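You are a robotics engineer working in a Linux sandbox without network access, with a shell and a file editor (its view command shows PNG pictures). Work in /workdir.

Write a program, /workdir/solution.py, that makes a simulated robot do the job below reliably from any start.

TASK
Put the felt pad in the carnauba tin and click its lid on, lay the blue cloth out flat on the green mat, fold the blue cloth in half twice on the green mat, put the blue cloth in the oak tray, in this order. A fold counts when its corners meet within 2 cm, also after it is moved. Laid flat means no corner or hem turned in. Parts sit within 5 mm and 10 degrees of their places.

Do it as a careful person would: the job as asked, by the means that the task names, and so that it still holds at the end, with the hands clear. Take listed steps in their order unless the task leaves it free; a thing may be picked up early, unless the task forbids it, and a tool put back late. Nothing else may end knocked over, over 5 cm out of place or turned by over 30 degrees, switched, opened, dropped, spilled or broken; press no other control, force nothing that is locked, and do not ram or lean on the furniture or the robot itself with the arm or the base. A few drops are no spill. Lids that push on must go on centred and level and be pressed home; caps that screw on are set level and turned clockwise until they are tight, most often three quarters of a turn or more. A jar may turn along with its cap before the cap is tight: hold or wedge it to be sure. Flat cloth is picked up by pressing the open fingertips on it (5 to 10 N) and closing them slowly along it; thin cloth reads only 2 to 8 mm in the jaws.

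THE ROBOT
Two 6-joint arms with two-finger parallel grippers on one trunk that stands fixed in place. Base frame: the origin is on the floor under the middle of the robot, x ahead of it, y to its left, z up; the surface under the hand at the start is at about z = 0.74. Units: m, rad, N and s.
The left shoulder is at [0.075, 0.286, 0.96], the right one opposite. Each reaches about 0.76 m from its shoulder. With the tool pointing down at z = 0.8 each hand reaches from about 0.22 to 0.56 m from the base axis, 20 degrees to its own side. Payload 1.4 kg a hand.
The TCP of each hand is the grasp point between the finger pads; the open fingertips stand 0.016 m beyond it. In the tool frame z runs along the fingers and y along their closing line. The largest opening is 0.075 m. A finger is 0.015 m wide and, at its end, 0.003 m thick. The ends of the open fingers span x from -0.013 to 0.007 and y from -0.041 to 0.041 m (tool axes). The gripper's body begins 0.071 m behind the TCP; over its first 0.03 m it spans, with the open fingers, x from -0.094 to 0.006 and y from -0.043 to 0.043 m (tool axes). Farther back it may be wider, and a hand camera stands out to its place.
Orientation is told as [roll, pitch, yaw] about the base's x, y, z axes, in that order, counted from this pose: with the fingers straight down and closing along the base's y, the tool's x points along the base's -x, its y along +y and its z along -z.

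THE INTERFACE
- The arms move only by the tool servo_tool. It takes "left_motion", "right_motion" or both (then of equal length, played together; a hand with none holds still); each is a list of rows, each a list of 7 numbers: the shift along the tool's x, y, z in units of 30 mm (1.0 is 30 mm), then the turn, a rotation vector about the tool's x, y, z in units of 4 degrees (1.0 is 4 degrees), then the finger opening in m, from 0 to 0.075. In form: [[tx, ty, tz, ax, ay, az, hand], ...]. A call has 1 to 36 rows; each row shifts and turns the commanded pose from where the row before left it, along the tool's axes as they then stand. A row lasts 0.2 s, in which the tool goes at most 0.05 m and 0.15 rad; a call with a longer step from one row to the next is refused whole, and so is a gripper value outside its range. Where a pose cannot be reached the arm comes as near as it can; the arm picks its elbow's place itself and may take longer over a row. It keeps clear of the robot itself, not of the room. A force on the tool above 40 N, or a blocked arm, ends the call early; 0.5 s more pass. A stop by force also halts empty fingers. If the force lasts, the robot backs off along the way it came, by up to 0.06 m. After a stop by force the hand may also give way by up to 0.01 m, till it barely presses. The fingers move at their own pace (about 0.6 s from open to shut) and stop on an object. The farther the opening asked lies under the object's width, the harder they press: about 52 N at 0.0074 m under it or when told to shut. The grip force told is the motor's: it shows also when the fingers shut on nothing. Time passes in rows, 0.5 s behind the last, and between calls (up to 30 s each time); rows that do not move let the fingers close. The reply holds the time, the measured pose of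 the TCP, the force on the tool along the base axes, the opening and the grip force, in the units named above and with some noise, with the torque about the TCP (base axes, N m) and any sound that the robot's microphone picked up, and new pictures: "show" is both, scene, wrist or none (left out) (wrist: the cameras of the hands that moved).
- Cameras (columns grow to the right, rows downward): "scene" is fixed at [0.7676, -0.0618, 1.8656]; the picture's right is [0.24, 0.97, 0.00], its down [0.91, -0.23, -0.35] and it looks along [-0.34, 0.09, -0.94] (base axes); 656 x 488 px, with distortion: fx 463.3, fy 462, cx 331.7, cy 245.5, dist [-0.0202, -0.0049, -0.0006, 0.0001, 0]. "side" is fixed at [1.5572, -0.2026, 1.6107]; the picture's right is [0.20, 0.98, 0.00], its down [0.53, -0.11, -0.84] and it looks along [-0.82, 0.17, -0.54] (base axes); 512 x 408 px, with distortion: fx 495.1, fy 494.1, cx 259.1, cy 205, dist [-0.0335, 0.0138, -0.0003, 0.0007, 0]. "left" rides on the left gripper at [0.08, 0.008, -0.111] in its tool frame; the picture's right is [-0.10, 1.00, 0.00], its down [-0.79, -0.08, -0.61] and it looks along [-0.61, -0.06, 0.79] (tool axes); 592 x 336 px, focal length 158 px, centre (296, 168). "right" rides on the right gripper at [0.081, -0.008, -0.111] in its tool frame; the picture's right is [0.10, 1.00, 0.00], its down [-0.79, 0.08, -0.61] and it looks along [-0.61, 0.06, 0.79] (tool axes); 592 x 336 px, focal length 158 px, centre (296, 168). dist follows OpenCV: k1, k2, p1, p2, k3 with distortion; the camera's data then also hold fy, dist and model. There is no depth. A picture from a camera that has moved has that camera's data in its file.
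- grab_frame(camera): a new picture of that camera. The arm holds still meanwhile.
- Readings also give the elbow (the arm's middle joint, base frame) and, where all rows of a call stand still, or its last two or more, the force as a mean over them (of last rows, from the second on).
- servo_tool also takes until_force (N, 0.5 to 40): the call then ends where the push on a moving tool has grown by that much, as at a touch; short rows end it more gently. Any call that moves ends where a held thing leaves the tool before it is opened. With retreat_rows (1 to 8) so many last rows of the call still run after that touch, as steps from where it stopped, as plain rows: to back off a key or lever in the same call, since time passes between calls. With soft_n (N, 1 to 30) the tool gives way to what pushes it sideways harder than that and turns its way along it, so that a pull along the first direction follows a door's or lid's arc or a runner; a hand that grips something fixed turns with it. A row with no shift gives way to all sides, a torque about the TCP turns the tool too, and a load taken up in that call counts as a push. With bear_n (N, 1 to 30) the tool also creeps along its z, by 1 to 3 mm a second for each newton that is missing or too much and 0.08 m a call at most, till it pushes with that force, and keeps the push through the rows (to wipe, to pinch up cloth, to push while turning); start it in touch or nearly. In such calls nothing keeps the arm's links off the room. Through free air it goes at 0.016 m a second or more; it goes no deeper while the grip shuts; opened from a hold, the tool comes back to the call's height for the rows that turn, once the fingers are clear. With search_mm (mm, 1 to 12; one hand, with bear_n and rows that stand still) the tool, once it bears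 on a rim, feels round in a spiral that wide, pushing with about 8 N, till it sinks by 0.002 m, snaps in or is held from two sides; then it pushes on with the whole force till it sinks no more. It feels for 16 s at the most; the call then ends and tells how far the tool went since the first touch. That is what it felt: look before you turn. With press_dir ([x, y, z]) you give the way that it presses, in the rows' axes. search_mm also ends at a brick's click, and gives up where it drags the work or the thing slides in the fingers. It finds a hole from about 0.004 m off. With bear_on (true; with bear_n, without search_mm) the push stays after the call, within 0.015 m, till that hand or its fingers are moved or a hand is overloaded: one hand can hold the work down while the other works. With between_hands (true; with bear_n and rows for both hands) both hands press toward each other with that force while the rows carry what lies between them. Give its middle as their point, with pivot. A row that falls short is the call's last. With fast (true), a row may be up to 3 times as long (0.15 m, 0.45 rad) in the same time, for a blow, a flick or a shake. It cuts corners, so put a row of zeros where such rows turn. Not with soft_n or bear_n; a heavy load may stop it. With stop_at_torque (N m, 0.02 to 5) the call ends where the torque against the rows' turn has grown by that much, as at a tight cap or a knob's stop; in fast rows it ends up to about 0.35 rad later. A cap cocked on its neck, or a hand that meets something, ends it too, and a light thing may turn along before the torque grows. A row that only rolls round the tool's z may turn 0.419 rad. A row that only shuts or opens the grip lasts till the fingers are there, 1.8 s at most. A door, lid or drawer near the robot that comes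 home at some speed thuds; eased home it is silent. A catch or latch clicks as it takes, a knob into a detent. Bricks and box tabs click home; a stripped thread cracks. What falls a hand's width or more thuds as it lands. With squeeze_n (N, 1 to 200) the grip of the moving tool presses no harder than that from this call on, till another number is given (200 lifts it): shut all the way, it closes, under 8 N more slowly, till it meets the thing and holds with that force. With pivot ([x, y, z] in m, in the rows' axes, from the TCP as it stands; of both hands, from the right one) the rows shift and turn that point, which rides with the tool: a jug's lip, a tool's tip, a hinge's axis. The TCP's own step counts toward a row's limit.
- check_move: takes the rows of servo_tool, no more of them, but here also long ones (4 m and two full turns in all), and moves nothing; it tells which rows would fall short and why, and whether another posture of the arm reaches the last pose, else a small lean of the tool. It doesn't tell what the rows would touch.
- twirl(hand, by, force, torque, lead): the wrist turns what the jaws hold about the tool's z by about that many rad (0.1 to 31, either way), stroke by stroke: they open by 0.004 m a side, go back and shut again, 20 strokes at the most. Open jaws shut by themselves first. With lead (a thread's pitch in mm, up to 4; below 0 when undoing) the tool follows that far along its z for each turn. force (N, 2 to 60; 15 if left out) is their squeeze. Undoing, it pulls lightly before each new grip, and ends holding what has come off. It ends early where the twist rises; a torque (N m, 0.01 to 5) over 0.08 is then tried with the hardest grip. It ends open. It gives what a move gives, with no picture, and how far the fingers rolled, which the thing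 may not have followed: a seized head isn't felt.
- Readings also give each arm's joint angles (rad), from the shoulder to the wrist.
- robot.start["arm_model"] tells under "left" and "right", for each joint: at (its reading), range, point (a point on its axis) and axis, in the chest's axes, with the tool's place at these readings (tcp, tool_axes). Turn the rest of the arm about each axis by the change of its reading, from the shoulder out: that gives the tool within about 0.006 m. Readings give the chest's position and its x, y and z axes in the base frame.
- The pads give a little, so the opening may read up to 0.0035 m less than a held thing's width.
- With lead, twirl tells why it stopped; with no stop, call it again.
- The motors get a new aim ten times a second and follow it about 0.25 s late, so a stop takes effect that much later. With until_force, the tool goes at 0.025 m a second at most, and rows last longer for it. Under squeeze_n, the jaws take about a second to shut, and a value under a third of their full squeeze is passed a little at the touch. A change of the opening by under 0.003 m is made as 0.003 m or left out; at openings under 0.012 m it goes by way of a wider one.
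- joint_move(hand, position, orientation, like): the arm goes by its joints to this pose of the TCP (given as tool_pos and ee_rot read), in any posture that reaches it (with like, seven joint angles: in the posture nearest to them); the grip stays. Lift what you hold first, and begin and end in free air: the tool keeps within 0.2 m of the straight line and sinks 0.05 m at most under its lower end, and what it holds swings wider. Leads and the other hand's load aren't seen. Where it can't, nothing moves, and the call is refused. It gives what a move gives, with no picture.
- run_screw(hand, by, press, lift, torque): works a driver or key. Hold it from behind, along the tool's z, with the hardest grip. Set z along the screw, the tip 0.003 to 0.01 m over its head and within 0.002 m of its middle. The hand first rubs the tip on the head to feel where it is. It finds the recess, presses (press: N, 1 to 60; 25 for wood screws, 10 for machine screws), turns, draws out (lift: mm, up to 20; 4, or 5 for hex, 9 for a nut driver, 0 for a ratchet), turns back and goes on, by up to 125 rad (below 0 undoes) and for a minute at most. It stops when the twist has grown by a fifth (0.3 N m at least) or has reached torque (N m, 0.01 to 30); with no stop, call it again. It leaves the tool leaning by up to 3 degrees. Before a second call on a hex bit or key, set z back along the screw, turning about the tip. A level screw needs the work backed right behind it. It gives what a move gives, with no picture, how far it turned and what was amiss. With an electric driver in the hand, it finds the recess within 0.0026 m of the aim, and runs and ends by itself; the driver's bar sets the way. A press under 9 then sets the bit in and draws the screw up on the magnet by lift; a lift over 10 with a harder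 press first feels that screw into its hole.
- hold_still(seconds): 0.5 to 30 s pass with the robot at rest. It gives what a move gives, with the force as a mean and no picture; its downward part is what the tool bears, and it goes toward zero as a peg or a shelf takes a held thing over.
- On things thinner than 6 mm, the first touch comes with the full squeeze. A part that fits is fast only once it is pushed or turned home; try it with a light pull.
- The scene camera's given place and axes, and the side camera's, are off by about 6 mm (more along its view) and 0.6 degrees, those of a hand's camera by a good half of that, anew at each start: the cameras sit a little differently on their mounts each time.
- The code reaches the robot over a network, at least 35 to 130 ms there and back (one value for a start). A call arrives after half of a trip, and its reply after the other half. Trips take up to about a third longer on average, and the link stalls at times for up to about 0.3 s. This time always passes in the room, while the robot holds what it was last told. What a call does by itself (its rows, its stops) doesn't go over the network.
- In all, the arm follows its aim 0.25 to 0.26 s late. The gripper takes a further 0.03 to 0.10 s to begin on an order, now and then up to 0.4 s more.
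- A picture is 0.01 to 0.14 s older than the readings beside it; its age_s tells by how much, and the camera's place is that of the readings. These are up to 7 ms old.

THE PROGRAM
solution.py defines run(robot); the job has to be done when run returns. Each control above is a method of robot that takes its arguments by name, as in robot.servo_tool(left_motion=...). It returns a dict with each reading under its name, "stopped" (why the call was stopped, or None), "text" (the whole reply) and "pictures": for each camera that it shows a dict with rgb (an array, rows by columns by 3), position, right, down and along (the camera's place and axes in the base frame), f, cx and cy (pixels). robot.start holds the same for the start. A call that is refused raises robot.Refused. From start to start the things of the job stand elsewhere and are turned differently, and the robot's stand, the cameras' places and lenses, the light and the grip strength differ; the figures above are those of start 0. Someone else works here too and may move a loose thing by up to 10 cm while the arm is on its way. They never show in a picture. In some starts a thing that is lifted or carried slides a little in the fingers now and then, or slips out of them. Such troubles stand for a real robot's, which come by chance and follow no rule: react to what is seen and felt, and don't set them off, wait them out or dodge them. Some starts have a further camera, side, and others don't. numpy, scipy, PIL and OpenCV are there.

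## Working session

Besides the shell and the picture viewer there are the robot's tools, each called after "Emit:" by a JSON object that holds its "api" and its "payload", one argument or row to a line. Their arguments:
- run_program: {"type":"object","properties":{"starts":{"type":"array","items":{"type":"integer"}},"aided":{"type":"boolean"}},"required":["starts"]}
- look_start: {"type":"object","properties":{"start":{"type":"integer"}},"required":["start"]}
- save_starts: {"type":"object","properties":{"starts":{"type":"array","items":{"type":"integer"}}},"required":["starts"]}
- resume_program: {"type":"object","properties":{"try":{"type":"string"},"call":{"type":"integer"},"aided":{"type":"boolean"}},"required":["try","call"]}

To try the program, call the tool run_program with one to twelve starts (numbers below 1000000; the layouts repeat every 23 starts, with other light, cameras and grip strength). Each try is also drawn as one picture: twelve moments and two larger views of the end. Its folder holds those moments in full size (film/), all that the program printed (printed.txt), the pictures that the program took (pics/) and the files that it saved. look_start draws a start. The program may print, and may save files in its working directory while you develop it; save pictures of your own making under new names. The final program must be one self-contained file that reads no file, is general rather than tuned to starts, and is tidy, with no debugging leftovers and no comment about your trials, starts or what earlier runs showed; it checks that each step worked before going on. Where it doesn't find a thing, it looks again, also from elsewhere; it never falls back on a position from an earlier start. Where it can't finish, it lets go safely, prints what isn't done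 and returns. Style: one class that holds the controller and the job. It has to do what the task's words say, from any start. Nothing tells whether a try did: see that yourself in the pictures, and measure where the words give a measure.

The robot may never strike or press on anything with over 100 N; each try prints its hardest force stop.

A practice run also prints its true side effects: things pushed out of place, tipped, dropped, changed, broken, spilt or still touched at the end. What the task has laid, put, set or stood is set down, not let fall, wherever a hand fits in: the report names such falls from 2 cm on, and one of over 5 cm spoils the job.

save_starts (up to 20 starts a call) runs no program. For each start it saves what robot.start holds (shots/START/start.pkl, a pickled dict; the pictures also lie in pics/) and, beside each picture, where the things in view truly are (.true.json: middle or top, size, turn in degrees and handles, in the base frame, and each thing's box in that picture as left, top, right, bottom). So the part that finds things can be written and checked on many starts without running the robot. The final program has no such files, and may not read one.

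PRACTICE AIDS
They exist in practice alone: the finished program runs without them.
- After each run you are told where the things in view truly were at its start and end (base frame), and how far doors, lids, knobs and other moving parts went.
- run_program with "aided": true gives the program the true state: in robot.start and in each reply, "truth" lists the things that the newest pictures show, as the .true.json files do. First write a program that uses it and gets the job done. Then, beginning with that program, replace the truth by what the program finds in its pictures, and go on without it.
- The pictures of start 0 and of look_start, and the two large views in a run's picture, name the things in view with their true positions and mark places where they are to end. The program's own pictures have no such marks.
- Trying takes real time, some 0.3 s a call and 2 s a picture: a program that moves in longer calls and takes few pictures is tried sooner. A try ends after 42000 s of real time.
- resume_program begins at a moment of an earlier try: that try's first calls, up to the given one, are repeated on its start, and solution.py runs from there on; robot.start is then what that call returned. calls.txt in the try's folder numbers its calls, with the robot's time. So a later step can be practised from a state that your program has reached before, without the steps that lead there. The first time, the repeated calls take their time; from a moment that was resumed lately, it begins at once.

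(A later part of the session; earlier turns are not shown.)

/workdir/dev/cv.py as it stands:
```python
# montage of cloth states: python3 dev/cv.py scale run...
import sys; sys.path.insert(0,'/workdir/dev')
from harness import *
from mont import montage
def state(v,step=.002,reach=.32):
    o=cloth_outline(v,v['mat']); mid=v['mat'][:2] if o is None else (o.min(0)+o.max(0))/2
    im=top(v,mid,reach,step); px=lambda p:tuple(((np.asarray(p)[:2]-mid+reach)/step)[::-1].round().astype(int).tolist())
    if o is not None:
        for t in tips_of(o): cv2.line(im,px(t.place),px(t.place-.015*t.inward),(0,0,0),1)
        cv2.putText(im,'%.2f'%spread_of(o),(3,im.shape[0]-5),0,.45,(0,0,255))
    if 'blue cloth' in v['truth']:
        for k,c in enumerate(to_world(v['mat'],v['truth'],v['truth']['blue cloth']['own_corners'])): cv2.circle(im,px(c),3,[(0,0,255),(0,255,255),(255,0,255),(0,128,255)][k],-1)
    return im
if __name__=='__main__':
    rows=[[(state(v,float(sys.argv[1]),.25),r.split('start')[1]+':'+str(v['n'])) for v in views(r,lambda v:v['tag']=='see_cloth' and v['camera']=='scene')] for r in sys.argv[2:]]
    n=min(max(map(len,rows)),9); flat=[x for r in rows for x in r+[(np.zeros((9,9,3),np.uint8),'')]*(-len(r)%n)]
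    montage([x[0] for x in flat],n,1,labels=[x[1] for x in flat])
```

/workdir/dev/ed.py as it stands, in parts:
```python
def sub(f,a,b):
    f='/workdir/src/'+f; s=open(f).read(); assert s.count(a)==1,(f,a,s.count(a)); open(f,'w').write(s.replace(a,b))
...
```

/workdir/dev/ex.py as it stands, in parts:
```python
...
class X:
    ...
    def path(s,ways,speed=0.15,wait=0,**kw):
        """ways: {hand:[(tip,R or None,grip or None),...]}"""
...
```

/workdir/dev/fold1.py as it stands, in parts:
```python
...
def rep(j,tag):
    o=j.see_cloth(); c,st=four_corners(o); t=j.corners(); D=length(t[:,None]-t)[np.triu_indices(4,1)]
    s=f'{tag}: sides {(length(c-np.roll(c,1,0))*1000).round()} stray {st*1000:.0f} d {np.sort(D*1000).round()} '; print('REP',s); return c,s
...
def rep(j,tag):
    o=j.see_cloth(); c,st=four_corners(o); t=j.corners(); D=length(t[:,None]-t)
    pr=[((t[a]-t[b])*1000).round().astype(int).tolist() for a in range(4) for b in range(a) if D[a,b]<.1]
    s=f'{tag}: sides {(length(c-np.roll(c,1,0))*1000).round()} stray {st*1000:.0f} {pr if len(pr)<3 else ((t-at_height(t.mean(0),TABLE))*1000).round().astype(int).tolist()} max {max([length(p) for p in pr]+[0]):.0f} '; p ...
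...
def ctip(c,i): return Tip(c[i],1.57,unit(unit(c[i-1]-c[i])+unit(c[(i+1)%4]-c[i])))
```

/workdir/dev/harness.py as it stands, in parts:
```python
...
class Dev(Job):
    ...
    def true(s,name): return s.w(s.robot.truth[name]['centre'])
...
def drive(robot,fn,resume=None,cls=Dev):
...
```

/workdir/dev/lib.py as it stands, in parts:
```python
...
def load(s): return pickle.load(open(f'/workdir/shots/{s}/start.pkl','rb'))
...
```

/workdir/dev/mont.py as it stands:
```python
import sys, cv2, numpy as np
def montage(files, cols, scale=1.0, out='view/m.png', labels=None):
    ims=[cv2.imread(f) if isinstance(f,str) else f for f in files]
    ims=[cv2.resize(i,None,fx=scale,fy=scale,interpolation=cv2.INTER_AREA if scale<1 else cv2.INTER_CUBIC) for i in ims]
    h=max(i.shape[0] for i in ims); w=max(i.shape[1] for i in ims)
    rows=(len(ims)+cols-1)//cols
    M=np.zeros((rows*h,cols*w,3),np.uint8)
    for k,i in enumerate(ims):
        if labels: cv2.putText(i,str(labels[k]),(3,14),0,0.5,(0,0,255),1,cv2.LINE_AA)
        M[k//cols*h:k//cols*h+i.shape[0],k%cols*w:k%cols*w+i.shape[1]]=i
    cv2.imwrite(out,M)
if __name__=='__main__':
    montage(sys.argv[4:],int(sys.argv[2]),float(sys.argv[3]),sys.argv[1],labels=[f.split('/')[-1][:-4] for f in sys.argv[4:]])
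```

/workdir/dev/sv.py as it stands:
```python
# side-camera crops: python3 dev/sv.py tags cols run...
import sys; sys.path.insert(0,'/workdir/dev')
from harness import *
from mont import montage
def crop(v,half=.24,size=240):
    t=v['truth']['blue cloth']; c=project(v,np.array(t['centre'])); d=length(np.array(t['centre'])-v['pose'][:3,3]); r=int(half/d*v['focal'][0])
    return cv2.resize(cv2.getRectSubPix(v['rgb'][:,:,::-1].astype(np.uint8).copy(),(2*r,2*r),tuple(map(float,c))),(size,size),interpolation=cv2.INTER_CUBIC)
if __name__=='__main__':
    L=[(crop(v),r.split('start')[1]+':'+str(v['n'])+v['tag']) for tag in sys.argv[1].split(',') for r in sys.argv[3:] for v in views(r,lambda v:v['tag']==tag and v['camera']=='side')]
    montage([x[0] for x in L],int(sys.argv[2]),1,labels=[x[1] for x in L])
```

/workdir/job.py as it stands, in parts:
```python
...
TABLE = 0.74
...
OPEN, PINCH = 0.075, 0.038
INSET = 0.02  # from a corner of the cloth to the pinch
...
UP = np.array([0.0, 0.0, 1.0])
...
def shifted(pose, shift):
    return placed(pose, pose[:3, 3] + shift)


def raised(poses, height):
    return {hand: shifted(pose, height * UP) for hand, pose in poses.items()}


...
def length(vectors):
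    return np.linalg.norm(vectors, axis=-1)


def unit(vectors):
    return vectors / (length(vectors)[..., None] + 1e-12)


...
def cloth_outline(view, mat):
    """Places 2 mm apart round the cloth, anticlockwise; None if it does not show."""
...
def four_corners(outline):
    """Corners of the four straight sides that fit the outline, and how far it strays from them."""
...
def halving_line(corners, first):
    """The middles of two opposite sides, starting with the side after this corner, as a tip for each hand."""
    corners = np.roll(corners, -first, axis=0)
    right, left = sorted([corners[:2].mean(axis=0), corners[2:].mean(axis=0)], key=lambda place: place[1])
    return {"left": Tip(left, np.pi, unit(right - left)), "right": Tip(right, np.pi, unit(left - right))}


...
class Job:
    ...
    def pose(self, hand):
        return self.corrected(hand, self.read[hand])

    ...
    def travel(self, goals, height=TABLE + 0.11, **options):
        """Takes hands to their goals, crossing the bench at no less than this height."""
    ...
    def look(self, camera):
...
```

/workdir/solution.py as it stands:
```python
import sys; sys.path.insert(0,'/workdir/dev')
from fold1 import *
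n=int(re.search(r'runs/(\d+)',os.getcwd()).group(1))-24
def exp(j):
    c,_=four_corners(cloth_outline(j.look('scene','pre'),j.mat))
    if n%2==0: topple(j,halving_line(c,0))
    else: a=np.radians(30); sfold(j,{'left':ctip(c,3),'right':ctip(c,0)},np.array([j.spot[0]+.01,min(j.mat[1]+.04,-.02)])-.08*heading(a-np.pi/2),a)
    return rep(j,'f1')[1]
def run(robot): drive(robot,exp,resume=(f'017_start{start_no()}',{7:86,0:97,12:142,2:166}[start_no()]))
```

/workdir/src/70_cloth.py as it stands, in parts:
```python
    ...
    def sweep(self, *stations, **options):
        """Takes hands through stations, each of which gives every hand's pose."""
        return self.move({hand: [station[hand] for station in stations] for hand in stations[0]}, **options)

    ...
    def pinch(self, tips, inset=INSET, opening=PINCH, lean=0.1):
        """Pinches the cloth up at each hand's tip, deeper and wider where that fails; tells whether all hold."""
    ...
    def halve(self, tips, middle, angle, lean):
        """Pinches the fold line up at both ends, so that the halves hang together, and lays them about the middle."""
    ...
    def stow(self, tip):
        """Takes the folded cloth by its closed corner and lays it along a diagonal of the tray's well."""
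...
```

```bash
cd /workdir && cat src/70_cloth.py src/90_tail.py; cat build.sh; cat dev/harness.py; cat dev/fold1.py; cat dev/ed.py
```

```text
    # ------------------------------------------------------------ handling cloth

    def see_cloth(self):
        self.park()
        return cloth_outline(self.look("scene"), self.mat)

    def sweep(self, *stations, **options):
        """Takes hands through stations, each of which gives every hand's pose."""
        return self.move({hand: [station[hand] for station in stations] for hand in stations[0]}, **options)

    def grip_at(self, hand, tip, inset=INSET, lean=0.1):
        """The pose on the bench that closes as nearly across a tip of the cloth as the arm allows, or None."""
        point = at_height(tip.place + inset * tip.inward, TABLE)
        facing = outward(hand, point)
        for share in np.linspace(1, 0, 9):
            pose = self.reaching(hand, point, lean, facing + share * wrapped(bearing(tip.inward) - facing, np.pi))
            if pose is not None:
                return pose
        return None

    def arms_clear(self, goals):
        motions = {hand + "_motion": [row_between(self.aim[hand], self.as_read(hand, pose), PINCH)]
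                   for hand, pose in goals.items()}
        return "other arm" not in self.robot.check_move(**motions)["text"]

    def pinch(self, tips, inset=INSET, opening=PINCH, lean=0.1):
        """Pinches the cloth up at each hand's tip, deeper and wider where that fails; tells whether all hold."""
        for more in (0.0, 0.005, 0.012):
            grips = {hand: self.grip_at(hand, tip, inset + more, lean) for hand, tip in tips.items()
                     if not (more and self.holding(hand))}
            if not grips or any(pose is None for pose in grips.values()):
                break
            if not self.travel(raised(grips, 0.017), opening=opening + 2 * more,
                               height=TABLE + (0.02 if more else 0.08)):
                return False
            self.settle(raised(grips, 0.014), within=0.002, tries=2)
            down = raised(grips, -0.001)
            self.sweep(down, {hand: pushing(hand, pose, -5 * UP) for hand, pose in down.items()}, rows=2)
            self.sweep(dict.fromkeys(grips), opening=0.0, rows=2, squeeze_n=200)
            self.sweep(down, raised(grips, 0.02), rows=2)
        return self.holding(*tips)

    def holding(self, *hands):
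        return all(0.0008 < self.width(hand) < 0.025 for hand in hands)

    def let_go(self, *hands):
        self.sweep(dict.fromkeys(hands), opening=PINCH)
        self.sweep(raised({hand: self.aimed(hand) for hand in hands}, 0.05), speed=0.12)

    def carry(self, way, speed=0.2, lean=0.1):
        """Takes hands smoothly along a way of (x, y, height, yaw) for each; tells whether all still hold."""
        hands = list(way[0])
        points = np.array([[np.r_[self.aimed(hand)[:3, 3] - TABLE * UP, yaw_of(self.aimed(hand))] for hand in hands]]
                          + [[stop[hand] for hand in hands] for stop in way])
        along = np.r_[0, np.cumsum(length(np.diff(points, axis=0) * [1, 1, 1, 0.15]).max(axis=1) + 1e-6)]
        steps = np.linspace(0, along[-1], int(along[-1] / (0.95 * speed * ROW_TIME)) + 2)[1:]
        stations = [{hand: self.nearest_to(hand, point[:3] + TABLE * UP, lean, point[3])
                     for hand, point in zip(hands, stop)} for stop in interp1d(along, points, axis=0)(steps)]
        return self.sweep(*stations, speed=speed, calm=True) and self.holding(*hands)

    def span(self):
        """The middle, bearing and length of the line from the right hand to the left."""
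        left, right = (self.tip(hand)[:2] for hand in SIDE)
        return (left + right) / 2, bearing(left - right), length(left - right)

    def lined_up(self, middle, angle, gap, height):
        """A stop for both hands on such a line, each keeping its yaw against it."""
        change = wrapped(angle - self.span()[1])
        return {hand: np.r_[middle + side * gap / 2 * heading(angle), height, yaw_of(self.aimed(hand)) + change]
                for hand, side in SIDE.items()}

    def hoist(self, middle, angle, gap, height, lean=0.1):
        """Lifts what both hands hold until it hangs, and turns it onto such a line."""
        first_middle, first_angle, _ = self.span()
        return self.carry([self.lined_up(first_middle + moved * (middle - first_middle),
                                         first_angle + turned * wrapped(angle - first_angle), gap, height)
                           for moved, turned in ((0.4, 0.0), (0.7, 0.5), (1.0, 1.0))], lean=lean)

    def stretch(self):
        """Draws the hands apart until the cloth between them is taut; tells how far apart that is."""
        for _ in range(10):
            self.sweep({hand: shifted(self.aimed(hand), [0, 0.015 * side, 0]) for hand, side in SIDE.items()}, rows=2)
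            gap = self.tip("left")[1] - self.tip("right")[1]
            if self.aimed("left")[1, 3] - self.aimed("right")[1, 3] - gap > 0.014 or not self.holding(*SIDE):
                break
        return gap

    def hang_out(self, tip):
        """Lifts the cloth by one tip and draws it out on the bench, so that its farthest corner trails."""
        x, y = self.spot[0] - 0.02, max(self.mat[1] - 0.09, -0.15)
        if self.pinch({"left": tip}):
            way = [(max(y, tip.place[1] - 0.2), 0.47), (y, 0.47), (y + 0.08, 0.4), (y + 0.4, 0.06), (y + 0.48, 0.01)]
            self.carry([{"left": [x, across, height, -0.6]} for across, height in way])
        self.let_go("left")

    def lay_out(self, tips, middle, trail):
        """Lifts the cloth by two tips, stretches it and lays it down about the middle, trailing along x so."""
        end = middle - trail * (CLOTH / 2 - 0.016)
        way = [(np.clip(end + rest * trail, [0.25, -1], [0.72, 1]), height) for rest, height in laying(0.9 * CLOTH)]
        if self.pinch(tips) and self.hoist(way[0][0], np.pi / 2, self.span()[2] - 0.035, way[0][1]):
            gap = self.stretch() - 0.006
            self.snap("curtain", "side")
            self.carry([self.lined_up(place, np.pi / 2, gap, height) for place, height in way], 0.16)
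        self.let_go(*SIDE)

    def best_pair(self, outline, released):
        """The two tips most like neighbouring corners that the hands can take, and how unlike they are."""
        def flaws(left, right):
            bulge = aside(left.place, right.place, outline)
            return (abs(length(left.place - right.place) - CLOTH) + min(bulge.max(), -bulge.min())
                    + 0.01 * (bulge.mean() < 0)
                    + sum(0.04 * abs(tip.angle - np.pi / 2)
                          + 0.03 * any(length(tip.place - place) < 0.06 for place in released)
                          for tip in (left, right)))

        for left, right in sorted(permutations(tips_of(outline), 2), key=lambda pair: flaws(*pair)):
            hem = left.place - right.place
            if abs(bearing(hem) - np.pi / 2) < 1.1 and 0.18 < length(hem) < 1.12 * CLOTH:
                grips = {"left": self.grip_at("left", left), "right": self.grip_at("right", right)}
                if all(pose is not None for pose in grips.values()) and self.arms_clear(grips):
                    return {"left": left, "right": right}, flaws(left, right)
        return None, np.inf

    def halve(self, tips, middle, angle, lean):
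        """Pinches the fold line up at both ends, so that the halves hang together, and lays them about the middle."""
        trail = heading(angle - np.pi / 2)
        way = [(middle + (rest - CLOTH / 4 + 0.008) * trail, height) for rest, height in laying(CLOTH / 2)]
        if self.pinch(tips, 0.013, 0.045, lean):
            gap = self.span()[2] - 0.003
            print("WIDTHS", [self.width(hand) for hand in SIDE])
            if self.hoist(way[0][0], angle, gap, way[0][1], lean):
                self.snap("hang", "side")
                self.carry([self.lined_up(place, angle, gap, height) for place, height in way], 0.12, lean)
        self.let_go(*SIDE)

    def stow(self, tip):
        """Takes the folded cloth by its closed corner and lays it along a diagonal of the tray's well."""
        if self.pinch({"right": tip}, 0.025, 0.05):
            print("WIDTHS", self.width("right"))
            twist = yaw_of(self.aimed("right")) - bearing(tip.inward)
            facing = outward("right", self.tray) - twist
            trail = facing + wrapped(self.tray[2] + np.pi / 4 - facing, np.pi / 2)
            drop, yaw = CLOTH / np.sqrt(2) - 0.025, wrapped(trail + twist)
            end = self.tray[:2] - (drop - 0.025) / 2 * heading(trail)
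            way = [np.r_[end + 0.85 * rest * heading(trail), height + 0.01, yaw] for rest, height in laying(drop)]
            self.carry([{"right": np.r_[tip.place + 0.6 * drop * tip.inward, drop + 0.06, yaw_of(self.aimed("right"))]},
                        {"right": way[0] + [0, 0, 0.01, 0]}], 0.15)
            self.snap("hang", "side")
            self.carry([{"right": stop} for stop in way], 0.1)
        self.let_go("right")


def run(robot):
    Job(robot).run()
#!/bin/bash
cd /workdir; cat src/*.py > job.py; python3 -c "import job"
import sys, os, time, pickle, copy, traceback, shutil, re
sys.path[:0]=['/workdir','/workdir/dev']
import job
from job import *
np.set_printoptions(precision=3,suppress=True,linewidth=220)
class Spy:
    def __init__(s,robot): s.r=robot; s.start=robot.start; s.Refused=robot.Refused; s.n=0; s.truth={}; s.take(robot.start); s.job=None; s.states={}; s.t=robot.start.get('time_s',0)
    def take(s,r):
        for t in r.get('truth') or []: s.truth[t['name']+(' floor' if t['name']=='oak tray' and 'top' in t else '')]=t
    def __getattr__(s,name):
        def f(**kw):
            if s.job: s.states[s.n]={k:(v if k=='gripper' else copy.deepcopy(v)) for k,v in s.job.__dict__.items() if k not in('robot','views')}
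            t=time.time(); r=getattr(s.r,name)(**kw); s.n+=1; s.take(r)
            if name in('servo_tool','joint_move'):
                j=s.job; j.note(r); who=[f.name for f in traceback.extract_stack()[:-1] if f.name not in('play','move','go','travel')][-1]
                extra=[l for l in r['text'].split('\n') if not re.match(r'(left|right)[_ ]|time_s|chest|stopped in',l)]
                print(f"#{s.n} t{r['time_s']:.0f}+{r['time_s']-s.t:.1f} {who}",*[f"{h[0]}{j.tip(h)} F{np.round(r[h+'_wrist_force']).astype(int)} w{r[h+'_gripper_width']*1000:.1f} g{r[h+'_grasp_force']:.0f}" for h in SIDE if h+'_motion' in kw or kw.get('hand')==h],(r['stopped'] or '')[:75],*extra)
                s.t=r['time_s']
            return r
        return f
class Dev(Job):
    def __init__(s,robot,state=None):
        spy=Spy(robot); s.views=[]
        if state is None: super().__init__(spy)
        else: s.__dict__.update(state); s.robot=spy
        spy.job=s
    def look(s,camera,tag=None):
        v=super().look(camera); tag=tag or traceback.extract_stack()[-2].name
        name=f'v/{s.robot.n:03d}_{camera}_{tag}.png'; os.makedirs('v',exist_ok=True); cv2.imwrite(name,v['rgb'][:,:,::-1].astype(np.uint8))
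        s.views.append(dict({k:x for k,x in v.items() if k not in('rgb','grey','colour','blue')},name=name,n=s.robot.n,camera=camera,tag=tag,tint=s.tint[camera],truth=copy.deepcopy(s.robot.truth),mat=s.mat,tray=s.tray,hands={h:s.pose(h) for h in SIDE},widths={h:s.width(h) for h in SIDE}))
        return v
    def snap(s,tag,*cams):
        for c in cams:
            try: s.look(c,tag)
            except s.robot.Refused: pass
        if 'blue cloth' in s.robot.truth: print('   ',tag,s.corners().round(3).tolist(),s.robot.truth['blue cloth'].get('lies_open'),s.robot.truth['blue cloth']['top_z'])
    def w(s,p): return to_world(s.mat,s.robot.truth,p)
    def corners(s): return s.w(s.robot.truth['blue cloth']['own_corners'])
    def true(s,name): return s.w(s.robot.truth[name]['centre'])
    def fit_arm(s,hand,views):
        t=time.process_time(); r=super().fit_arm(hand,views); print('fit',hand,'px',r,'cpu %.1f'%(time.process_time()-t),((s.errors[hand]-USUAL_ERRORS)/ERROR_SPREAD).round(1)); return r
def to_world(mat,truth,p):
    p=np.array(p,float); m=truth['green mat']['top']; p[...,:2]=from_frame(mat,p[...,:2]-m[:2]); return p
def start_no(): return int(re.search(r'start(\d+)',os.getcwd()).group(1))
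def drive(robot,fn,resume=None,cls=Dev):
    out=sys.stdout; sys.stdout=open('log.txt','w',buffering=1); shutil.copy('/workdir/job.py','job_used.py'); t=time.time()
    j=cls(robot,pickle.load(open(f'/workdir/runs/{resume[0]}/states.pkl','rb'))[resume[1]] if resume else None); msg=None
    if resume: j.robot.n=resume[1]
    try: msg=fn(j)
    except Exception as e: traceback.print_exc(file=sys.stdout); msg='EXC '+repr(e)
    finally:
        j.robot.states[j.robot.n]={k:v for k,v in j.__dict__.items() if k not in('robot','views')}
        pickle.dump(j.views,open('views.pkl','wb')); pickle.dump(j.robot.states,open('states.pkl','wb')); print('RESULT',msg); sys.stdout=out
    print(msg or '','real %.0f cpu %.0f'%(time.time()-t,time.process_time()))
def views(run,pick=lambda v:True):
    for v in pickle.load(open(f'/workdir/runs/{run}/views.pkl','rb')):
        if not pick(v): continue
        v['rgb']=cv2.imread(f'/workdir/runs/{run}/'+v['name'])[:,:,::-1].astype(np.float32); v['grey']=v['rgb'].mean(2)
        v['colour']=chroma(v['rgb'])-(v['tint'] if v['tint'] is not None else (-.15,-.22)); v['blue']=v['colour'][...,1]-v['colour'][...,0]
        yield v
def top(v,middle,reach,step=0.001,z=TABLE):
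    return np.nan_to_num(sample(v['rgb'],project(v,at_height(grid(middle,reach,step),z))))[:,:,::-1].astype(np.uint8).copy()
from harness import *
def ordered(j):
    c=j.corners(); return np.argsort((bearing(c[:,:2]-c[:,:2].mean(0))))
def fold1(j,rel=0.,turnto=None,inset=.02,opening=.038,off=(.014,.022),zend=.008,brush=0,arc=.105,side=0):
    j.look('scene','pre'); k=ordered(j); c=j.corners()[k][:,:2]
    ex=unit(c[1]+c[2]-c[0]-c[3]); ey=heading(bearing(ex)+np.pi/2); src={'left':c[3],'right':c[0]}; dst={'left':c[2],'right':c[1]}
    tips={}
    for h,s in SIDE.items():
        inw=heading(bearing(ex)+s*(-.785+rel)); p=src[h]+inset*unit(ex-s*ey)+side*unit(ex+s*ey); tips[h]=Tip(0,p-inset*inw,1.57,inw)
    ok=j.pinch(tips,inset,opening); print('PINCH',ok,[j.width(h) for h in SIDE])
    picks={h:j.tip(h)[:2] for h in SIDE}; drops={h:dst[h]-off[0]*ex-s*off[1]*ey for h,s in SIDE.items()}
    yaws={h:yaw_of(j.aim[h]) if turnto is None else s*turnto for h,s in SIDE.items()}
    way=[({h:drops[h]+(1-part)*ex*((picks[h]-drops[h])@ex) for h in SIDE},z) for part,z in((.25,arc*.85),(.55,arc),(.85,arc*.6),(1.,.02),(1,zend))]
    j.carry(way,yaws,.12); j.snap('folded','left','right','side')
    j.sweep(dict.fromkeys(SIDE),opening=opening)
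    if brush: j.sweep({h:shifted(j.aimed(h),at_height(brush*unit(ex+s*ey),0)) for h,s in SIDE.items()},speed=.06)
    j.sweep(raised({h:j.aimed(h) for h in SIDE},.05)); j.snap('free','left','right'); j.see_cloth(); c2=j.corners()[k]
    return f'top-bottom L{((c2[3]-c2[2])*1000).round()} R{((c2[0]-c2[1])*1000).round()} bottom moved {((c2[[2,1],:2]-c[[2,1]])*1000).round().tolist()}'
def rep(j,tag):
    o=j.see_cloth(); c,st=four_corners(o); t=j.corners(); D=length(t[:,None]-t)[np.triu_indices(4,1)]
    s=f'{tag}: sides {(length(c-np.roll(c,1,0))*1000).round()} stray {st*1000:.0f} d {np.sort(D*1000).round()} '; print('REP',s); return c,s
def mid1(j,c,inset=.015,trail=1):
    l,r=(c[2]+c[3])/2,(c[0]+c[1])/2; u=unit(l-r); mid=(l+r)/2
    ok=j.pinch({'left':Tip(0,l,3.14,-u),'right':Tip(0,r,3.14,u)},inset,.045); print('PINCH',ok,[j.width(h) for h in SIDE])
    gap=length(l-r)-2*inset-.004; Y={'left':-1.57,'right':1.57}; t=np.array([trail,0]); end=mid-.13*t
    j.carry([(abreast(mid,gap),.2),(abreast(end+.22*t,gap),.2)],Y,.15); j.snap('hang','side','left')
    j.carry([(abreast(end+.2*t,gap),.15),(abreast(end+.08*t,gap),.03),(abreast(end,gap),.005)],Y,.12); j.snap('laid','left')
    j.let_go(*SIDE)
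def mid2(j,c,h='right'):
    mid=c.mean(0); ex=unit(c[1]+c[2]-c[0]-c[3]); t=heading(bearing(ex)+np.pi/2)
    ok=j.pinch({h:Tip(0,mid,3.14,ex)},0,.05); print('PINCH',ok,j.width(h)); Y={h:yaw_of(j.aim[h])}; end=mid-.1*t
    j.carry([({h:mid},.2),({h:end+.22*t},.2)],Y,.15); j.snap('hang2','side')
    j.carry([({h:end+.2*t},.15),({h:end+.08*t},.03),({h:end},.005)],Y,.12); j.let_go(h)
def rep(j,tag):
    o=j.see_cloth(); c,st=four_corners(o); t=j.corners(); D=length(t[:,None]-t)
    pr=[((t[a]-t[b])*1000).round().astype(int).tolist() for a in range(4) for b in range(a) if D[a,b]<.1]
    s=f'{tag}: sides {(length(c-np.roll(c,1,0))*1000).round()} stray {st*1000:.0f} {pr if len(pr)<3 else ((t-at_height(t.mean(0),TABLE))*1000).round().astype(int).tolist()} max {max([length(p) for p in pr]+[0]):.0f} '; print('REP',s); return c,s
def topple(j,tips,lean=.1,peak=.155,sgn=1,drag=.02):
    ok=j.pinch(tips,.013,.045,lean); print('WIDTHS',ok,[j.width(h) for h in SIDE])
    m,a,g=j.span(); t=sgn*heading(a-np.pi/2)
    j.carry([j.lined_up(m+u*t,a,g-.003,h) for u,h in((.03,peak-.03),(.03,peak),(0,peak-.005),(-.07,peak*.6),(-.125-drag,.005))],.1,lean); j.snap('laid','left'); j.let_go(*SIDE)
def sfold(j,tips,hem,angle,lean=.1,inset=.02,opening=.038,slack=.025,L=.298,fast=False):
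    ok=j.pinch(tips,inset,opening,lean); print('WIDTHS',ok,[j.width(h) for h in SIDE]); j.snap('pinched','left','right')
    t=heading(angle-np.pi/2); g=j.span()[2]-slack
    j.hoist(hem-.04*t,angle,g,L+.02,lean); j.snap('hang','side')
    j.carry([j.lined_up(hem+u*t,angle,g,h) for u,h in((-.02,L-.02),(.215,.14),(.21,.09),(.11,.08))],.12,lean); j.snap('half','left','right')
    c=j.corners(); k=np.argsort(c[:,2]); lo=sorted(c[k[:2],:2],key=lambda p:-p@heading(angle)); m=(lo[0]+lo[1])/2; a=bearing(lo[0]-lo[1]); t=heading(a-np.pi/2)
    print('BOTTOM',m-hem,np.degrees(a-angle),length(lo[0]-lo[1]),g)
    j.carry([j.lined_up(m+u*t,a,g,h) for u,h in((.05,.04),(.018,.008))],.1,lean); j.snap('laid','left','right'); j.let_go(*SIDE)
def ctip(c,i): return Tip(c[i],1.57,unit(unit(c[i-1]-c[i])+unit(c[(i+1)%4]-c[i])))
def sub(f,a,b):
    f='/workdir/src/'+f; s=open(f).read(); assert s.count(a)==1,(f,a,s.count(a)); open(f,'w').write(s.replace(a,b))
def between(f,a,b,new):
    f='/workdir/src/'+f; s=open(f).read(); i=s.index(a); k=s.index(b,i+1) if b else len(s); open(f,'w').write(s[:i]+new+s[k:])
```

```bash
cd /workdir && cat runs/022_start7/log.txt | cut -c1-220 | head -50; echo; cat runs/023_start7/log.txt | cut -c1-220 | grep -v "^#.*settle"; cat runs/023_start7/solution.py; cat dev/fv.py
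```

```text
#88 t176+5.8 pinch l[0.431 0.099 0.761] F[ 2 -1  0] w44.5 g0 r[ 0.436 -0.192  0.759] F[0 0 1] w44.9 g0 
#89 t177+1.0 settle l[0.428 0.099 0.754] F[0 0 0] w44.5 g0 r[ 0.433 -0.193  0.755] F[ 0 -1  1] w44.9 g0 
#90 t178+1.4 sweep l[0.429 0.099 0.741] F[0 1 6] w44.5 g0 r[ 0.434 -0.192  0.743] F[1 0 7] w44.9 g0 
#91 t181+2.7 sweep l[0.428 0.1   0.741] F[0 0 5] w2.0 g60 r[ 0.434 -0.192  0.742] F[-1  0  6] w2.0 g60 
#92 t182+1.4 sweep l[0.428 0.101 0.757] F[ 1 -2 -1] w2.0 g60 r[ 0.433 -0.194  0.756] F[ 0  1 -1] w2.0 g60 
PINCH True [0.002, 0.002]
#93 t186+3.4 sweep l[0.519 0.096 0.939] F[-4  2 -2] w2.0 g60 r[ 0.519 -0.189  0.94 ] F[-2  0 -2] w2.0 g60 
    hang [[0.541, -0.209, 0.787], [0.533, -0.2, 0.794], [0.505, 0.118, 0.791], [0.547, 0.112, 0.794]] 0.12 0.951
#96 t190+4.5 sweep l[0.308 0.096 0.746] F[ 1 -1  1] w2.0 g60 r[ 0.309 -0.188  0.746] F[ 2 -1  2] w2.0 g60 
    laid [[0.455, -0.21, 0.758], [0.441, -0.203, 0.753], [0.455, 0.118, 0.741], [0.459, 0.116, 0.743]] 0.49 0.758
#98 t191+1.1 sweep l[0.306 0.096 0.746] F[1 0 0] w37.8 g0 r[ 0.303 -0.191  0.745] F[0 0 0] w37.8 g0 
#99 t193+1.3 sweep l[0.302 0.099 0.792] F[1 0 0] w37.8 g0 r[ 0.3   -0.191  0.792] F[ 0 -1 -1] w37.8 g0 
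#100 t198+5.4 park l[0.18  0.55  0.979] F[ 0  0 -1] w74.9 g0 r[ 0.181 -0.548  0.98 ] F[ 0  2 -1] w74.9 g0 
REP f1: sides [319. 164. 324. 163.] stray 8 d [  5.  16. 319. 321. 325. 327.] 
#102 t203+4.8 pinch r[ 0.38  -0.041  0.76 ] F[0 1 1] w49.9 g0 
#103 t204+1.0 settle r[ 0.38  -0.043  0.755] F[0 0 1] w49.9 g0 
#104 t205+1.4 sweep r[ 0.38  -0.043  0.743] F[-1  0  7] w49.9 g0 
#105 t207+2.0 sweep r[ 0.379 -0.045  0.743] F[-1  0  6] w6.6 g46 
#106 t209+1.5 sweep r[ 0.378 -0.044  0.756] F[1 2 0] w6.2 g42 
PINCH True 0.0062
#107 t212+3.6 sweep r[0.38  0.075 0.94 ] F[-3 -3 -2] w6.2 g42 
    hang2 [[0.43, 0.055, 0.776], [0.335, -0.011, 0.753], [0.429, 0.067, 0.742], [0.45, 0.093, 0.801]] 0.13 0.953
#109 t217+4.4 sweep r[ 0.383 -0.139  0.747] F[1 1 1] w6.6 g45 
#110 t218+1.0 sweep r[ 0.383 -0.14   0.747] F[0 0 0] w37.4 g0 
#111 t219+1.2 sweep r[ 0.378 -0.143  0.79 ] F[-1  0 -1] w37.4 g0 
#112 t223+3.6 park r[ 0.181 -0.548  0.978] F[ 0  0 -1] w74.9 g0 
REP f2: sides [157. 107. 235. 180.] stray 23 d [  7.  77.  79. 126. 130. 162.] 
RESULT f1: sides [319. 164. 324. 163.] stray 8 d [  5.  16. 319. 321. 325. 327.] f2: sides [157. 107. 235. 180.] stray 23 d [  7.  77.  79. 126. 130. 162.] 

#88 t176+5.8 pinch l[0.43  0.101 0.76 ] F[0 0 1] w44.5 g0 r[ 0.435 -0.193  0.76 ] F[0 0 1] w44.9 g0 
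#90 t178+1.4 sweep l[0.43  0.101 0.741] F[0 1 7] w44.5 g0 r[ 0.434 -0.193  0.743] F[2 0 7] w44.9 g0 
#91 t181+2.6 sweep l[0.428 0.102 0.74 ] F[-2  2  5] w2.0 g60 r[ 0.435 -0.194  0.742] F[-1 -1  6] w2.3 g60 
#92 t182+1.5 sweep l[0.426 0.103 0.755] F[ 0  0 -1] w2.0 g60 r[ 0.433 -0.196  0.756] F[ 0  1 -1] w2.3 g60 
WIDTHS [0.002, 0.0023]
#93 t188+5.1 sweep l[ 0.645 -0.094  0.94 ] F[-3  2 -1] w2.0 g60 r[ 0.394 -0.242  0.94 ] F[ 1  0 -1] w2.3 g60 
    hang [[0.382, -0.267, 0.803], [0.391, -0.258, 0.799], [0.647, -0.068, 0.793], [0.668, -0.116, 0.802]] 0.1 0.951
#95 t192+4.7 sweep l[0.532 0.102 0.745] F[ 2 -1  1] w2.0 g60 r[ 0.277 -0.042  0.747] F[0 0 1] w2.3 g60 
#96 t193+1.0 sweep l[0.53  0.104 0.744] F[-1  1  0] w37.8 g0 r[ 0.276 -0.042  0.747] F[ 0 -1  0] w38.2 g0 
#97 t194+1.2 sweep l[0.529 0.105 0.789] F[ 2 -1  0] w37.8 g0 r[ 0.275 -0.043  0.791] F[0 0 0] w38.2 g0 
#98 t200+6.0 park l[0.18  0.551 0.978] F[1 1 0] w74.9 g0 r[ 0.181 -0.549  0.979] F[ 0  0 -1] w74.9 g0 
REP f1: sides [323. 160. 337. 162.] stray 8 d [ 13.  16. 311. 320. 327. 336.] 
#100 t206+5.3 pinch l[0.413 0.056 0.753] F[3 5 0] w44.5 g0 r[ 0.441 -0.107  0.762] F[-5 -5  2] w44.9 g0 
#103 t209+1.4 sweep l[0.411 0.041 0.743] F[ 3  1 11] w44.9 g0 r[ 0.434 -0.102  0.748] F[-4 -2  9] w44.9 g0 
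#104 t211+1.6 sweep l[0.411 0.044 0.742] F[2 1 9] w2.3 g60 r[ 0.434 -0.1    0.747] F[-5 -5  7] w0.0 g46 
#105 t212+1.4 sweep l[0.413 0.046 0.752] F[ 5  2 -2] w2.3 g61 r[ 0.438 -0.098  0.755] F[-4 -2  0] w0.0 g46 
#106 t218+6.2 pinch r[ 0.463 -0.082  0.759] F[-2 -2 -1] w55.0 g0 
#108 t221+1.4 sweep r[ 0.464 -0.082  0.746] F[-1 -1  6] w54.6 g0 
#109 t227+6.4 sweep r[ 0.468 -0.08   0.746] F[ 0 -1  8] w6.6 g10 
#110 t229+1.9 sweep r[ 0.461 -0.082  0.756] F[0 0 0] w3.1 g60 
WIDTHS [0.0023, 0.0031]
#111 t233+3.8 sweep l[0.558 0.025 0.942] F[-4  3 -3] w2.3 g59 r[ 0.555 -0.104  0.939] F[-2  1  0] w3.1 g60 
    hang [[0.533, -0.105, 0.769], [0.537, -0.095, 0.773], [0.56, -0.107, 0.796], [0.581, -0.12, 0.833]] 0.08 0.957
#113 t238+4.6 sweep l[0.341 0.022 0.749] F[2 1 3] w2.3 g60 r[ 0.351 -0.1    0.756] F[ 2 -1  6] w3.1 g60 
#114 t238+1.0 sweep l[0.332 0.026 0.745] F[0 0 0] w38.2 g0 r[ 0.334 -0.106  0.749] F[ 0 -1  2] w38.2 g0 
#115 t240+1.3 sweep l[0.328 0.029 0.789] F[0 0 0] w38.2 g0 r[ 0.326 -0.111  0.791] F[ 0  0 -1] w38.2 g0 
#116 t245+5.4 park l[0.182 0.553 0.978] F[ 0 -1  0] w74.9 g0 r[ 0.181 -0.549  0.979] F[ 0  1 -1] w74.9 g0 
REP f2: sides [154. 154. 176. 155.] stray 13 d [15. 20. 26. 32. 37. 37.] 
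#118 t252+7.0 pinch r[0.338 0.016 0.76 ] F[0 0 1] w49.5 g0 
#120 t255+1.4 sweep r[0.338 0.017 0.743] F[0 0 7] w49.5 g0 
#121 t256+1.6 sweep r[0.345 0.023 0.744] F[1 0 6] w3.5 g60 
#122 t258+1.4 sweep r[0.337 0.014 0.756] F[0 0 0] w3.1 g60 
WIDTHS 0.0031
#123 t266+7.9 sweep r[ 0.347 -0.242  1.004] F[-1  0 -1] w3.1 g59 
#124 t269+3.8 sweep r[ 0.318 -0.347  1.003] F[ 0  0 -1] w3.1 g60 
    hang [[0.321, -0.323, 0.811], [0.282, -0.311, 0.817], [0.267, -0.303, 0.832], [0.269, -0.297, 0.842]] 0.1 1.016
#126 t275+5.3 sweep r[ 0.483 -0.502  0.772] F[-4  1  5] w3.1 g60 
#127 t276+1.1 sweep r[ 0.49  -0.506  0.761] F[-1  0  0] w38.2 g0 
#128 t277+1.2 sweep r[ 0.485 -0.504  0.799] F[1 1 0] w38.2 g0 
#129 t280+3.0 park r[ 0.182 -0.552  0.979] F[ 0 -1  0] w74.9 g0 
REP tray: sides [215. 124. 141. 197.] stray 39 d [ 8. 15. 19. 55. 55. 58.] 
RESULT f1: sides [323. 160. 337. 162.] stray 8 d [ 13.  16. 311. 320. 327. 336.] f2: sides [154. 154. 176. 155.] stray 13 d [15. 20. 26. 32. 37. 37.] tray: sides [215. 124. 141. 197.] stray 39 d [ 8. 15. 19. 55. 55. 58.]
import sys; sys.path.insert(0,'/workdir/dev')
from fold1 import *
def exp(j):
    c,_=four_corners(cloth_outline(j.look('scene','pre'),j.mat))
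    j.halve(halving_line(c,0),np.array([j.spot[0],min(j.mat[1]+.04,-.02)]),np.radians(30),.1); c,a=rep(j,'f1')
    j.halve(halving_line(c,int(length(c[1]-c[0])<length(c[2]-c[1]))),j.spot-[.04,0],np.pi/2,.35); c,b=rep(j,'f2')
    j.stow(Tip(c[3],1.57,unit(c[1]-c[3]))); c,d=rep(j,'tray')
    return a+b+d+str(into_frame(j.tray,c).round(3).tolist())
def run(robot): drive(robot,exp,resume=('017_start7',86))
# fold views: python3 dev/fv.py runs...
import sys; sys.path.insert(0,'/workdir/dev')
from harness import *
from mont import montage
from cv import state
from sv import crop
R=[];L=[];lab=[];n=0
for r in sys.argv[1:]:
    row=[]
    for v in views(r,lambda v:v['tag']!='pre' and v['camera']!='right'):
        im=state(v,.0016,.192) if v['camera']=='scene' else crop(v,.2) if v['camera']=='side' else cv2.resize(v['rgb'][40:240,196:396,::-1].astype(np.uint8),(240,240))
        row.append((im,r[:3]+v["tag"]))
    R.append(row); n=max(n,len(row))
n=min(n,7); F=[x for r in R for x in r+[(np.zeros((9,9,3),np.uint8),"")]*(-len(r)%n)]; montage([x[0] for x in F],n,.85,labels=[x[1] for x in F])
```

```bash
cd /workdir && cat runs/017_start0/solution.py; cat dev/cv.py; python3 - <<'E'
import json,glob
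d=json.load(open(sorted(glob.glob('shots/7/pics/*scene*.true.json'))[0]))
for t in (d if isinstance(d,list) else d.get('things',d)): print(t)
E
```

```text
import sys; sys.path.insert(0,'/workdir/dev')
from harness import *
def show(j,tag):
    o=j.see_cloth(); j.snap(tag); tips=tips_of(o); c,st=four_corners(o)
    print('STATE',tag,'spread %.2f stray %.3f'%(spread_of(o),st)); return o,tips,c,st
def tray(j):
    w=j.w(j.robot.truth['oak tray floor']['top']); j.tray=np.r_[w[:2],bearing(j.true('oak tray')-w)]; print('TRAY',j.tray); return j.tray
def exp(j):
    j.calibrate(); j.spot=np.clip([.44,0],j.mat[:2]-.035,j.mat[:2]+.03); print('spot',j.spot)
    t0=tray(j); need=from_frame(j.tray,[[-.114,-.114],[.198,-.114],[.198,.114],[-.114,.114]])[:,1].max()-(j.spot[1]-CLOTH/2-.04)
    if need>.01: j.slide_tray(np.array([0,-need]))
    o,tips,c,st=show(j,'heap'); print('TRAY need',need,tray(j)-t0); t=max(tips,key=lambda t:length(t.place-o.mean(0)))
    j.hang_out(t); rel=[]; good=False; hist=''
    for k in range(8):
        o,tips,c,st=show(j,'state'); hist+=' %.2f '%j.robot.truth['blue cloth']['lies_open']
        if spread_of(o)>.94 and st<.012 and good: return 'flat'+hist
        pair,fl=j.best_pair(o,rel); print('PAIR',fl,pair and [t.place for t in pair.values()])
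        if fl>.2:
            j.hang_out(max([t for t in tips if j.grip_at('left',t) is not None],key=lambda t:length(t.place-o.mean(0))-.2*t.place[1])); rel=[]; good=False; hist+='H'
        else:
            good=spread_of(o)>.55 and fl<.06 and aside(pair['left'].place,pair['right'].place,o).mean()>0
            j.lay_out(pair,good); rel=[j.tip(h)[:2] for h in SIDE]; hist+='G' if good else 'L'
    return 'not flat'+hist
def run(robot): drive(robot,exp)
# montage of cloth states: python3 dev/cv.py scale run...
import sys; sys.path.insert(0,'/workdir/dev')
from harness import *
from mont import montage
def state(v,step=.002,reach=.32):
    o=cloth_outline(v,v['mat']); mid=v['mat'][:2] if o is None else (o.min(0)+o.max(0))/2
    im=top(v,mid,reach,step); px=lambda p:tuple(((np.asarray(p)[:2]-mid+reach)/step)[::-1].round().astype(int).tolist())
    if o is not None:
        for t in tips_of(o): cv2.line(im,px(t.place),px(t.place-.015*t.inward),(0,0,0),1)
        cv2.putText(im,'%.2f'%spread_of(o),(3,im.shape[0]-5),0,.45,(0,0,255))
    if 'blue cloth' in v['truth']:
        for k,c in enumerate(to_world(v['mat'],v['truth'],v['truth']['blue cloth']['own_corners'])): cv2.circle(im,px(c),3,[(0,0,255),(0,255,255),(255,0,255),(0,128,255)][k],-1)
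    return im
if __name__=='__main__':
    rows=[[(state(v,float(sys.argv[1]),.25),r.split('start')[1]+':'+str(v['n'])) for v in views(r,lambda v:v['tag']=='see_cloth' and v['camera']=='scene')] for r in sys.argv[2:]]
    n=min(max(map(len,rows)),9); flat=[x for r in rows for x in r+[(np.zeros((9,9,3),np.uint8),'')]*(-len(r)%n)]
    montage([x[0] for x in flat],n,1,labels=[x[1] for x in flat])
{'name': 'felt pad', 'centre': [0.443, -0.473, 0.757], 'size': [0.041, 0.041, 0.019], 'yaw': 91.0, 'tilt': 0, 'foot_top_z': [0.748, 0.767], 'box': [173, 359, 194, 379]}
{'name': 'carnauba tin lid', 'centre': [0.576, -0.406, 0.765], 'size': [0.057, 0.056, 0.013], 'yaw': 1.0, 'tilt': 0, 'foot_top_z': [0.758, 0.771], 'box': [229, 384, 256, 411]}
{'name': 'blue cloth', 'centre': [0.496, 0.241, 0.758], 'corners': [[0.575, 0.155, 0.745], [0.544, 0.37, 0.741], [0.481, 0.352, 0.745], [0.416, 0.173, 0.75]], 'top_z': 0.795, 'own_corners': [[0.444, 0.27, 0.741], [0.416, 0.173, 0.75], [0.589, 0.243, 0.743], [0.544, 0.37, 0.741]], 'lies_open': 0.26, 'box': [394, 165, 485, 244]}
{'name': 'green mat', 'top': [0.47, -0.08, 0.74], 'size': [0.44, 0.44], 'yaw': -90.0}
{'name': 'oak tray', 'top': [0.421, -0.454, 0.748], 'size': [0.208, 0.208], 'yaw': 91.0}
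{'name': 'oak tray', 'centre': [0.463, -0.453, 0.756], 'size': [0.228, 0.312, 0.032], 'yaw': 91.0, 'tilt': 0, 'foot_top_z': [0.74, 0.772], 'box': [111, 284, 281, 465]}
{'name': 'carnauba wax tin', 'centre': [0.578, -0.501, 0.769], 'size': [0.052, 0.052, 0.042], 'yaw': 91.0, 'tilt': 0, 'foot_top_z': [0.748, 0.79], 'box': [191, 414, 220, 441]}
```

```bash
cd /workdir && python3 dev/fv.py 022_start7 023_start7 018_start7 2>&1 | tail -3; ls runs | tr '\n' ' '; cat dev/sv.py dev/mont.py
```

```text
003_start0 004_start0 005_start0 005_start1 005_start14 005_start5 005_start7 005_start8 006_start0 006_start2 006_start5 006_start7 007_start0 007_start14 007_start5 007_start7 008_start0 008_start2 008_start5 008_start7 009_start0 009_start23 010_start0 010_start2 010_start7 011_start0 011_start23 011_start25 011_start7 012_start0 012_start23 012_start30 012_start46 012_start53 012_start7 013_start0 013_start1 013_start3 013_start6 013_start7 013_start8 014_start0 014_start1 014_start14 014_start3 014_start5 014_start6 014_start7 014_start8 015_start3 016_start3 017_start0 017_start11 017_start12 017_start16 017_start2 017_start20 017_start4 017_start7 018_start7 019_start7 020_start7 021_start7 022_start7 023_start7 024_start7 025_start7 026_start0 027_start0 # side-camera crops: python3 dev/sv.py tags cols run...
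import sys; sys.path.insert(0,'/workdir/dev')
from harness import *
from mont import montage
def crop(v,half=.24,size=240):
    t=v['truth']['blue cloth']; c=project(v,np.array(t['centre'])); d=length(np.array(t['centre'])-v['pose'][:3,3]); r=int(half/d*v['focal'][0])
    return cv2.resize(cv2.getRectSubPix(v['rgb'][:,:,::-1].astype(np.uint8).copy(),(2*r,2*r),tuple(map(float,c))),(size,size),interpolation=cv2.INTER_CUBIC)
if __name__=='__main__':
    L=[(crop(v),r.split('start')[1]+':'+str(v['n'])+v['tag']) for tag in sys.argv[1].split(',') for r in sys.argv[3:] for v in views(r,lambda v:v['tag']==tag and v['camera']=='side')]
    montage([x[0] for x in L],int(sys.argv[2]),1,labels=[x[1] for x in L])
import sys, cv2, numpy as np
def montage(files, cols, scale=1.0, out='view/m.png', labels=None):
    ims=[cv2.imread(f) if isinstance(f,str) else f for f in files]
    ims=[cv2.resize(i,None,fx=scale,fy=scale,interpolation=cv2.INTER_AREA if scale<1 else cv2.INTER_CUBIC) for i in ims]
    h=max(i.shape[0] for i in ims); w=max(i.shape[1] for i in ims)
    rows=(len(ims)+cols-1)//cols
    M=np.zeros((rows*h,cols*w,3),np.uint8)
    for k,i in enumerate(ims):
        if labels: cv2.putText(i,str(labels[k]),(3,14),0,0.5,(0,0,255),1,cv2.LINE_AA)
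        M[k//cols*h:k//cols*h+i.shape[0],k%cols*w:k%cols*w+i.shape[1]]=i
    cv2.imwrite(out,M)
if __name__=='__main__':
    montage(sys.argv[4:],int(sys.argv[2]),float(sys.argv[3]),sys.argv[1],labels=[f.split('/')[-1][:-4] for f in sys.argv[4:]])
```

View /workdir/view/m.png

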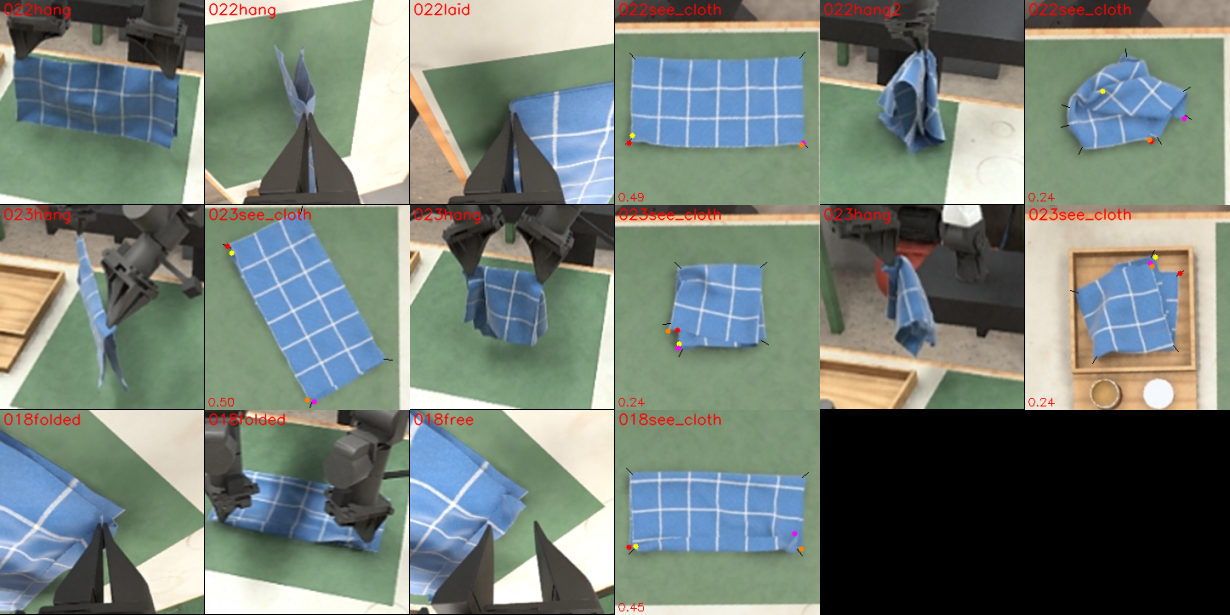

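```bash
cd /workdir && python3 - <<'E'
import sys; sys.path.insert(0,'dev')
from ed import *
sub('70_cloth.py','''            if not self.travel(raised(grips, 0.017), opening=opening + 2 * more,
                               height=TABLE + (0.02 if more else 0.08)):
                return False
''','''            middle = np.mean([pose[:3, 3] for pose in grips.values()], axis=0)
            apart = {hand: shifted(pose, 0.05 * UP + (0.12 - min(length(pose[:3, 3] - middle), 0.12))
                                   * unit(pose[:3, 3] - middle)) for hand, pose in grips.items()}
            if not (more or self.travel(apart, opening=opening, height=TABLE + 0.08)):
                return False
            self.sweep(raised(grips, 0.017), opening=opening + 2 * more)
''')
sub('70_cloth.py','def pinch(self, tips, inset=INSET, opening=PINCH, lean=0.1):','def pinch(self, tips, inset=INSET, opening=PINCH, lean=0.1, force=5):')
sub('70_cloth.py','pose, -5 * UP)','pose, -force * UP)')
sub('70_cloth.py','def halve(self, tips, middle, angle, lean):','def halve(self, tips, middle, angle, lean, inset=0.013, opening=0.045, force=5):')
sub('70_cloth.py','if self.pinch(tips, 0.013, 0.045, lean):','if self.pinch(tips, inset, opening, lean, force):')
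sub('70_cloth.py','def stow(self, tip):','def stow(self, tip, inset=0.025, opening=0.05):')
sub('70_cloth.py','if self.pinch({"right": tip}, 0.025, 0.05):','if self.pinch({"right": tip}, inset, opening):')
E
./build.sh; cat > solution.py <<'E'
import sys; sys.path.insert(0,'/workdir/dev')
from fold1 import *
k=int(os.path.basename(os.getcwd())[:3])-28
P=[((.013,.045,5),(.02,.056)),((.02,.054,8),(.028,.072)),((.025,.04,3),(.015,.046))][k]
def exp(j):
    c,_=four_corners(cloth_outline(j.look('scene','pre'),j.mat))
    j.halve(halving_line(c,int(length(c[1]-c[0])<length(c[2]-c[1]))),j.spot-[.02,0],np.pi/2,.5,*P[0]); c,b=rep(j,'f2')
    j.stow(ctip(c,1),*P[1]); c,d=rep(j,'tray')
    return b+d
def run(robot): drive(robot,exp,resume=('023_start7',99))
E
```

```text
(no output)
```

Emit:
{"api": "resume_program", "payload": {
  "try": "023_start7",
  "call": 99,
  "aided": true
}}

```text
start 7: the program ran to its end; ended at 239 s after 23 calls; force stops 0; side effects: none; picture: runs/028_start7/film.png
truly, at the start (base frame, m): felt pad middle [0.443, -0.473, 0.757], turned 91.0 degrees; carnauba tin lid middle [0.576, -0.406, 0.765], turned 1.0 degrees; blue cloth middle [0.496, 0.241, 0.758], its own corners [[0.444, 0.27, 0.741], [0.416, 0.173, 0.75], [0.589, 0.243, 0.743], [0.544, 0.37, 0.741]], 26% lying open; green mat top [0.47, -0.08, 0.74], turned -90.0 degrees; oak tray top [0.421, -0.454, 0.748], turned 91.0 degrees; oak tray middle [0.463, -0.453, 0.756], turned 91.0 degrees; carnauba wax tin middle [0.578, -0.501, 0.769], turned 91.0 degrees
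truly, at the end (base frame, m): felt pad middle [0.404, -0.445, 0.76], turned 97.0 degrees; carnauba tin lid middle [0.576, -0.406, 0.765], turned 1.0 degrees; blue cloth middle [0.441, -0.471, 0.762], its own corners [[0.355, -0.372, 0.749], [0.356, -0.395, 0.749], [0.408, -0.422, 0.749], [0.463, -0.505, 0.749]], 24% lying open; green mat top [0.47, -0.08, 0.74], turned -90.0 degrees; oak tray top [0.421, -0.454, 0.748], turned 91.0 degrees; oak tray middle [0.463, -0.453, 0.756], turned 91.0 degrees
f2: sides [323. 159. 337. 162.] stray 7 [[14, 7, 4], [-4, -12, 2]] max 16 tray: sides [168. 157. 123. 160.] stray 8 [[-41, 51, 9], [-40, 28, 9], [12, 2, 9], [68, -81, 9]] max 100  real 144 cpu 1
```

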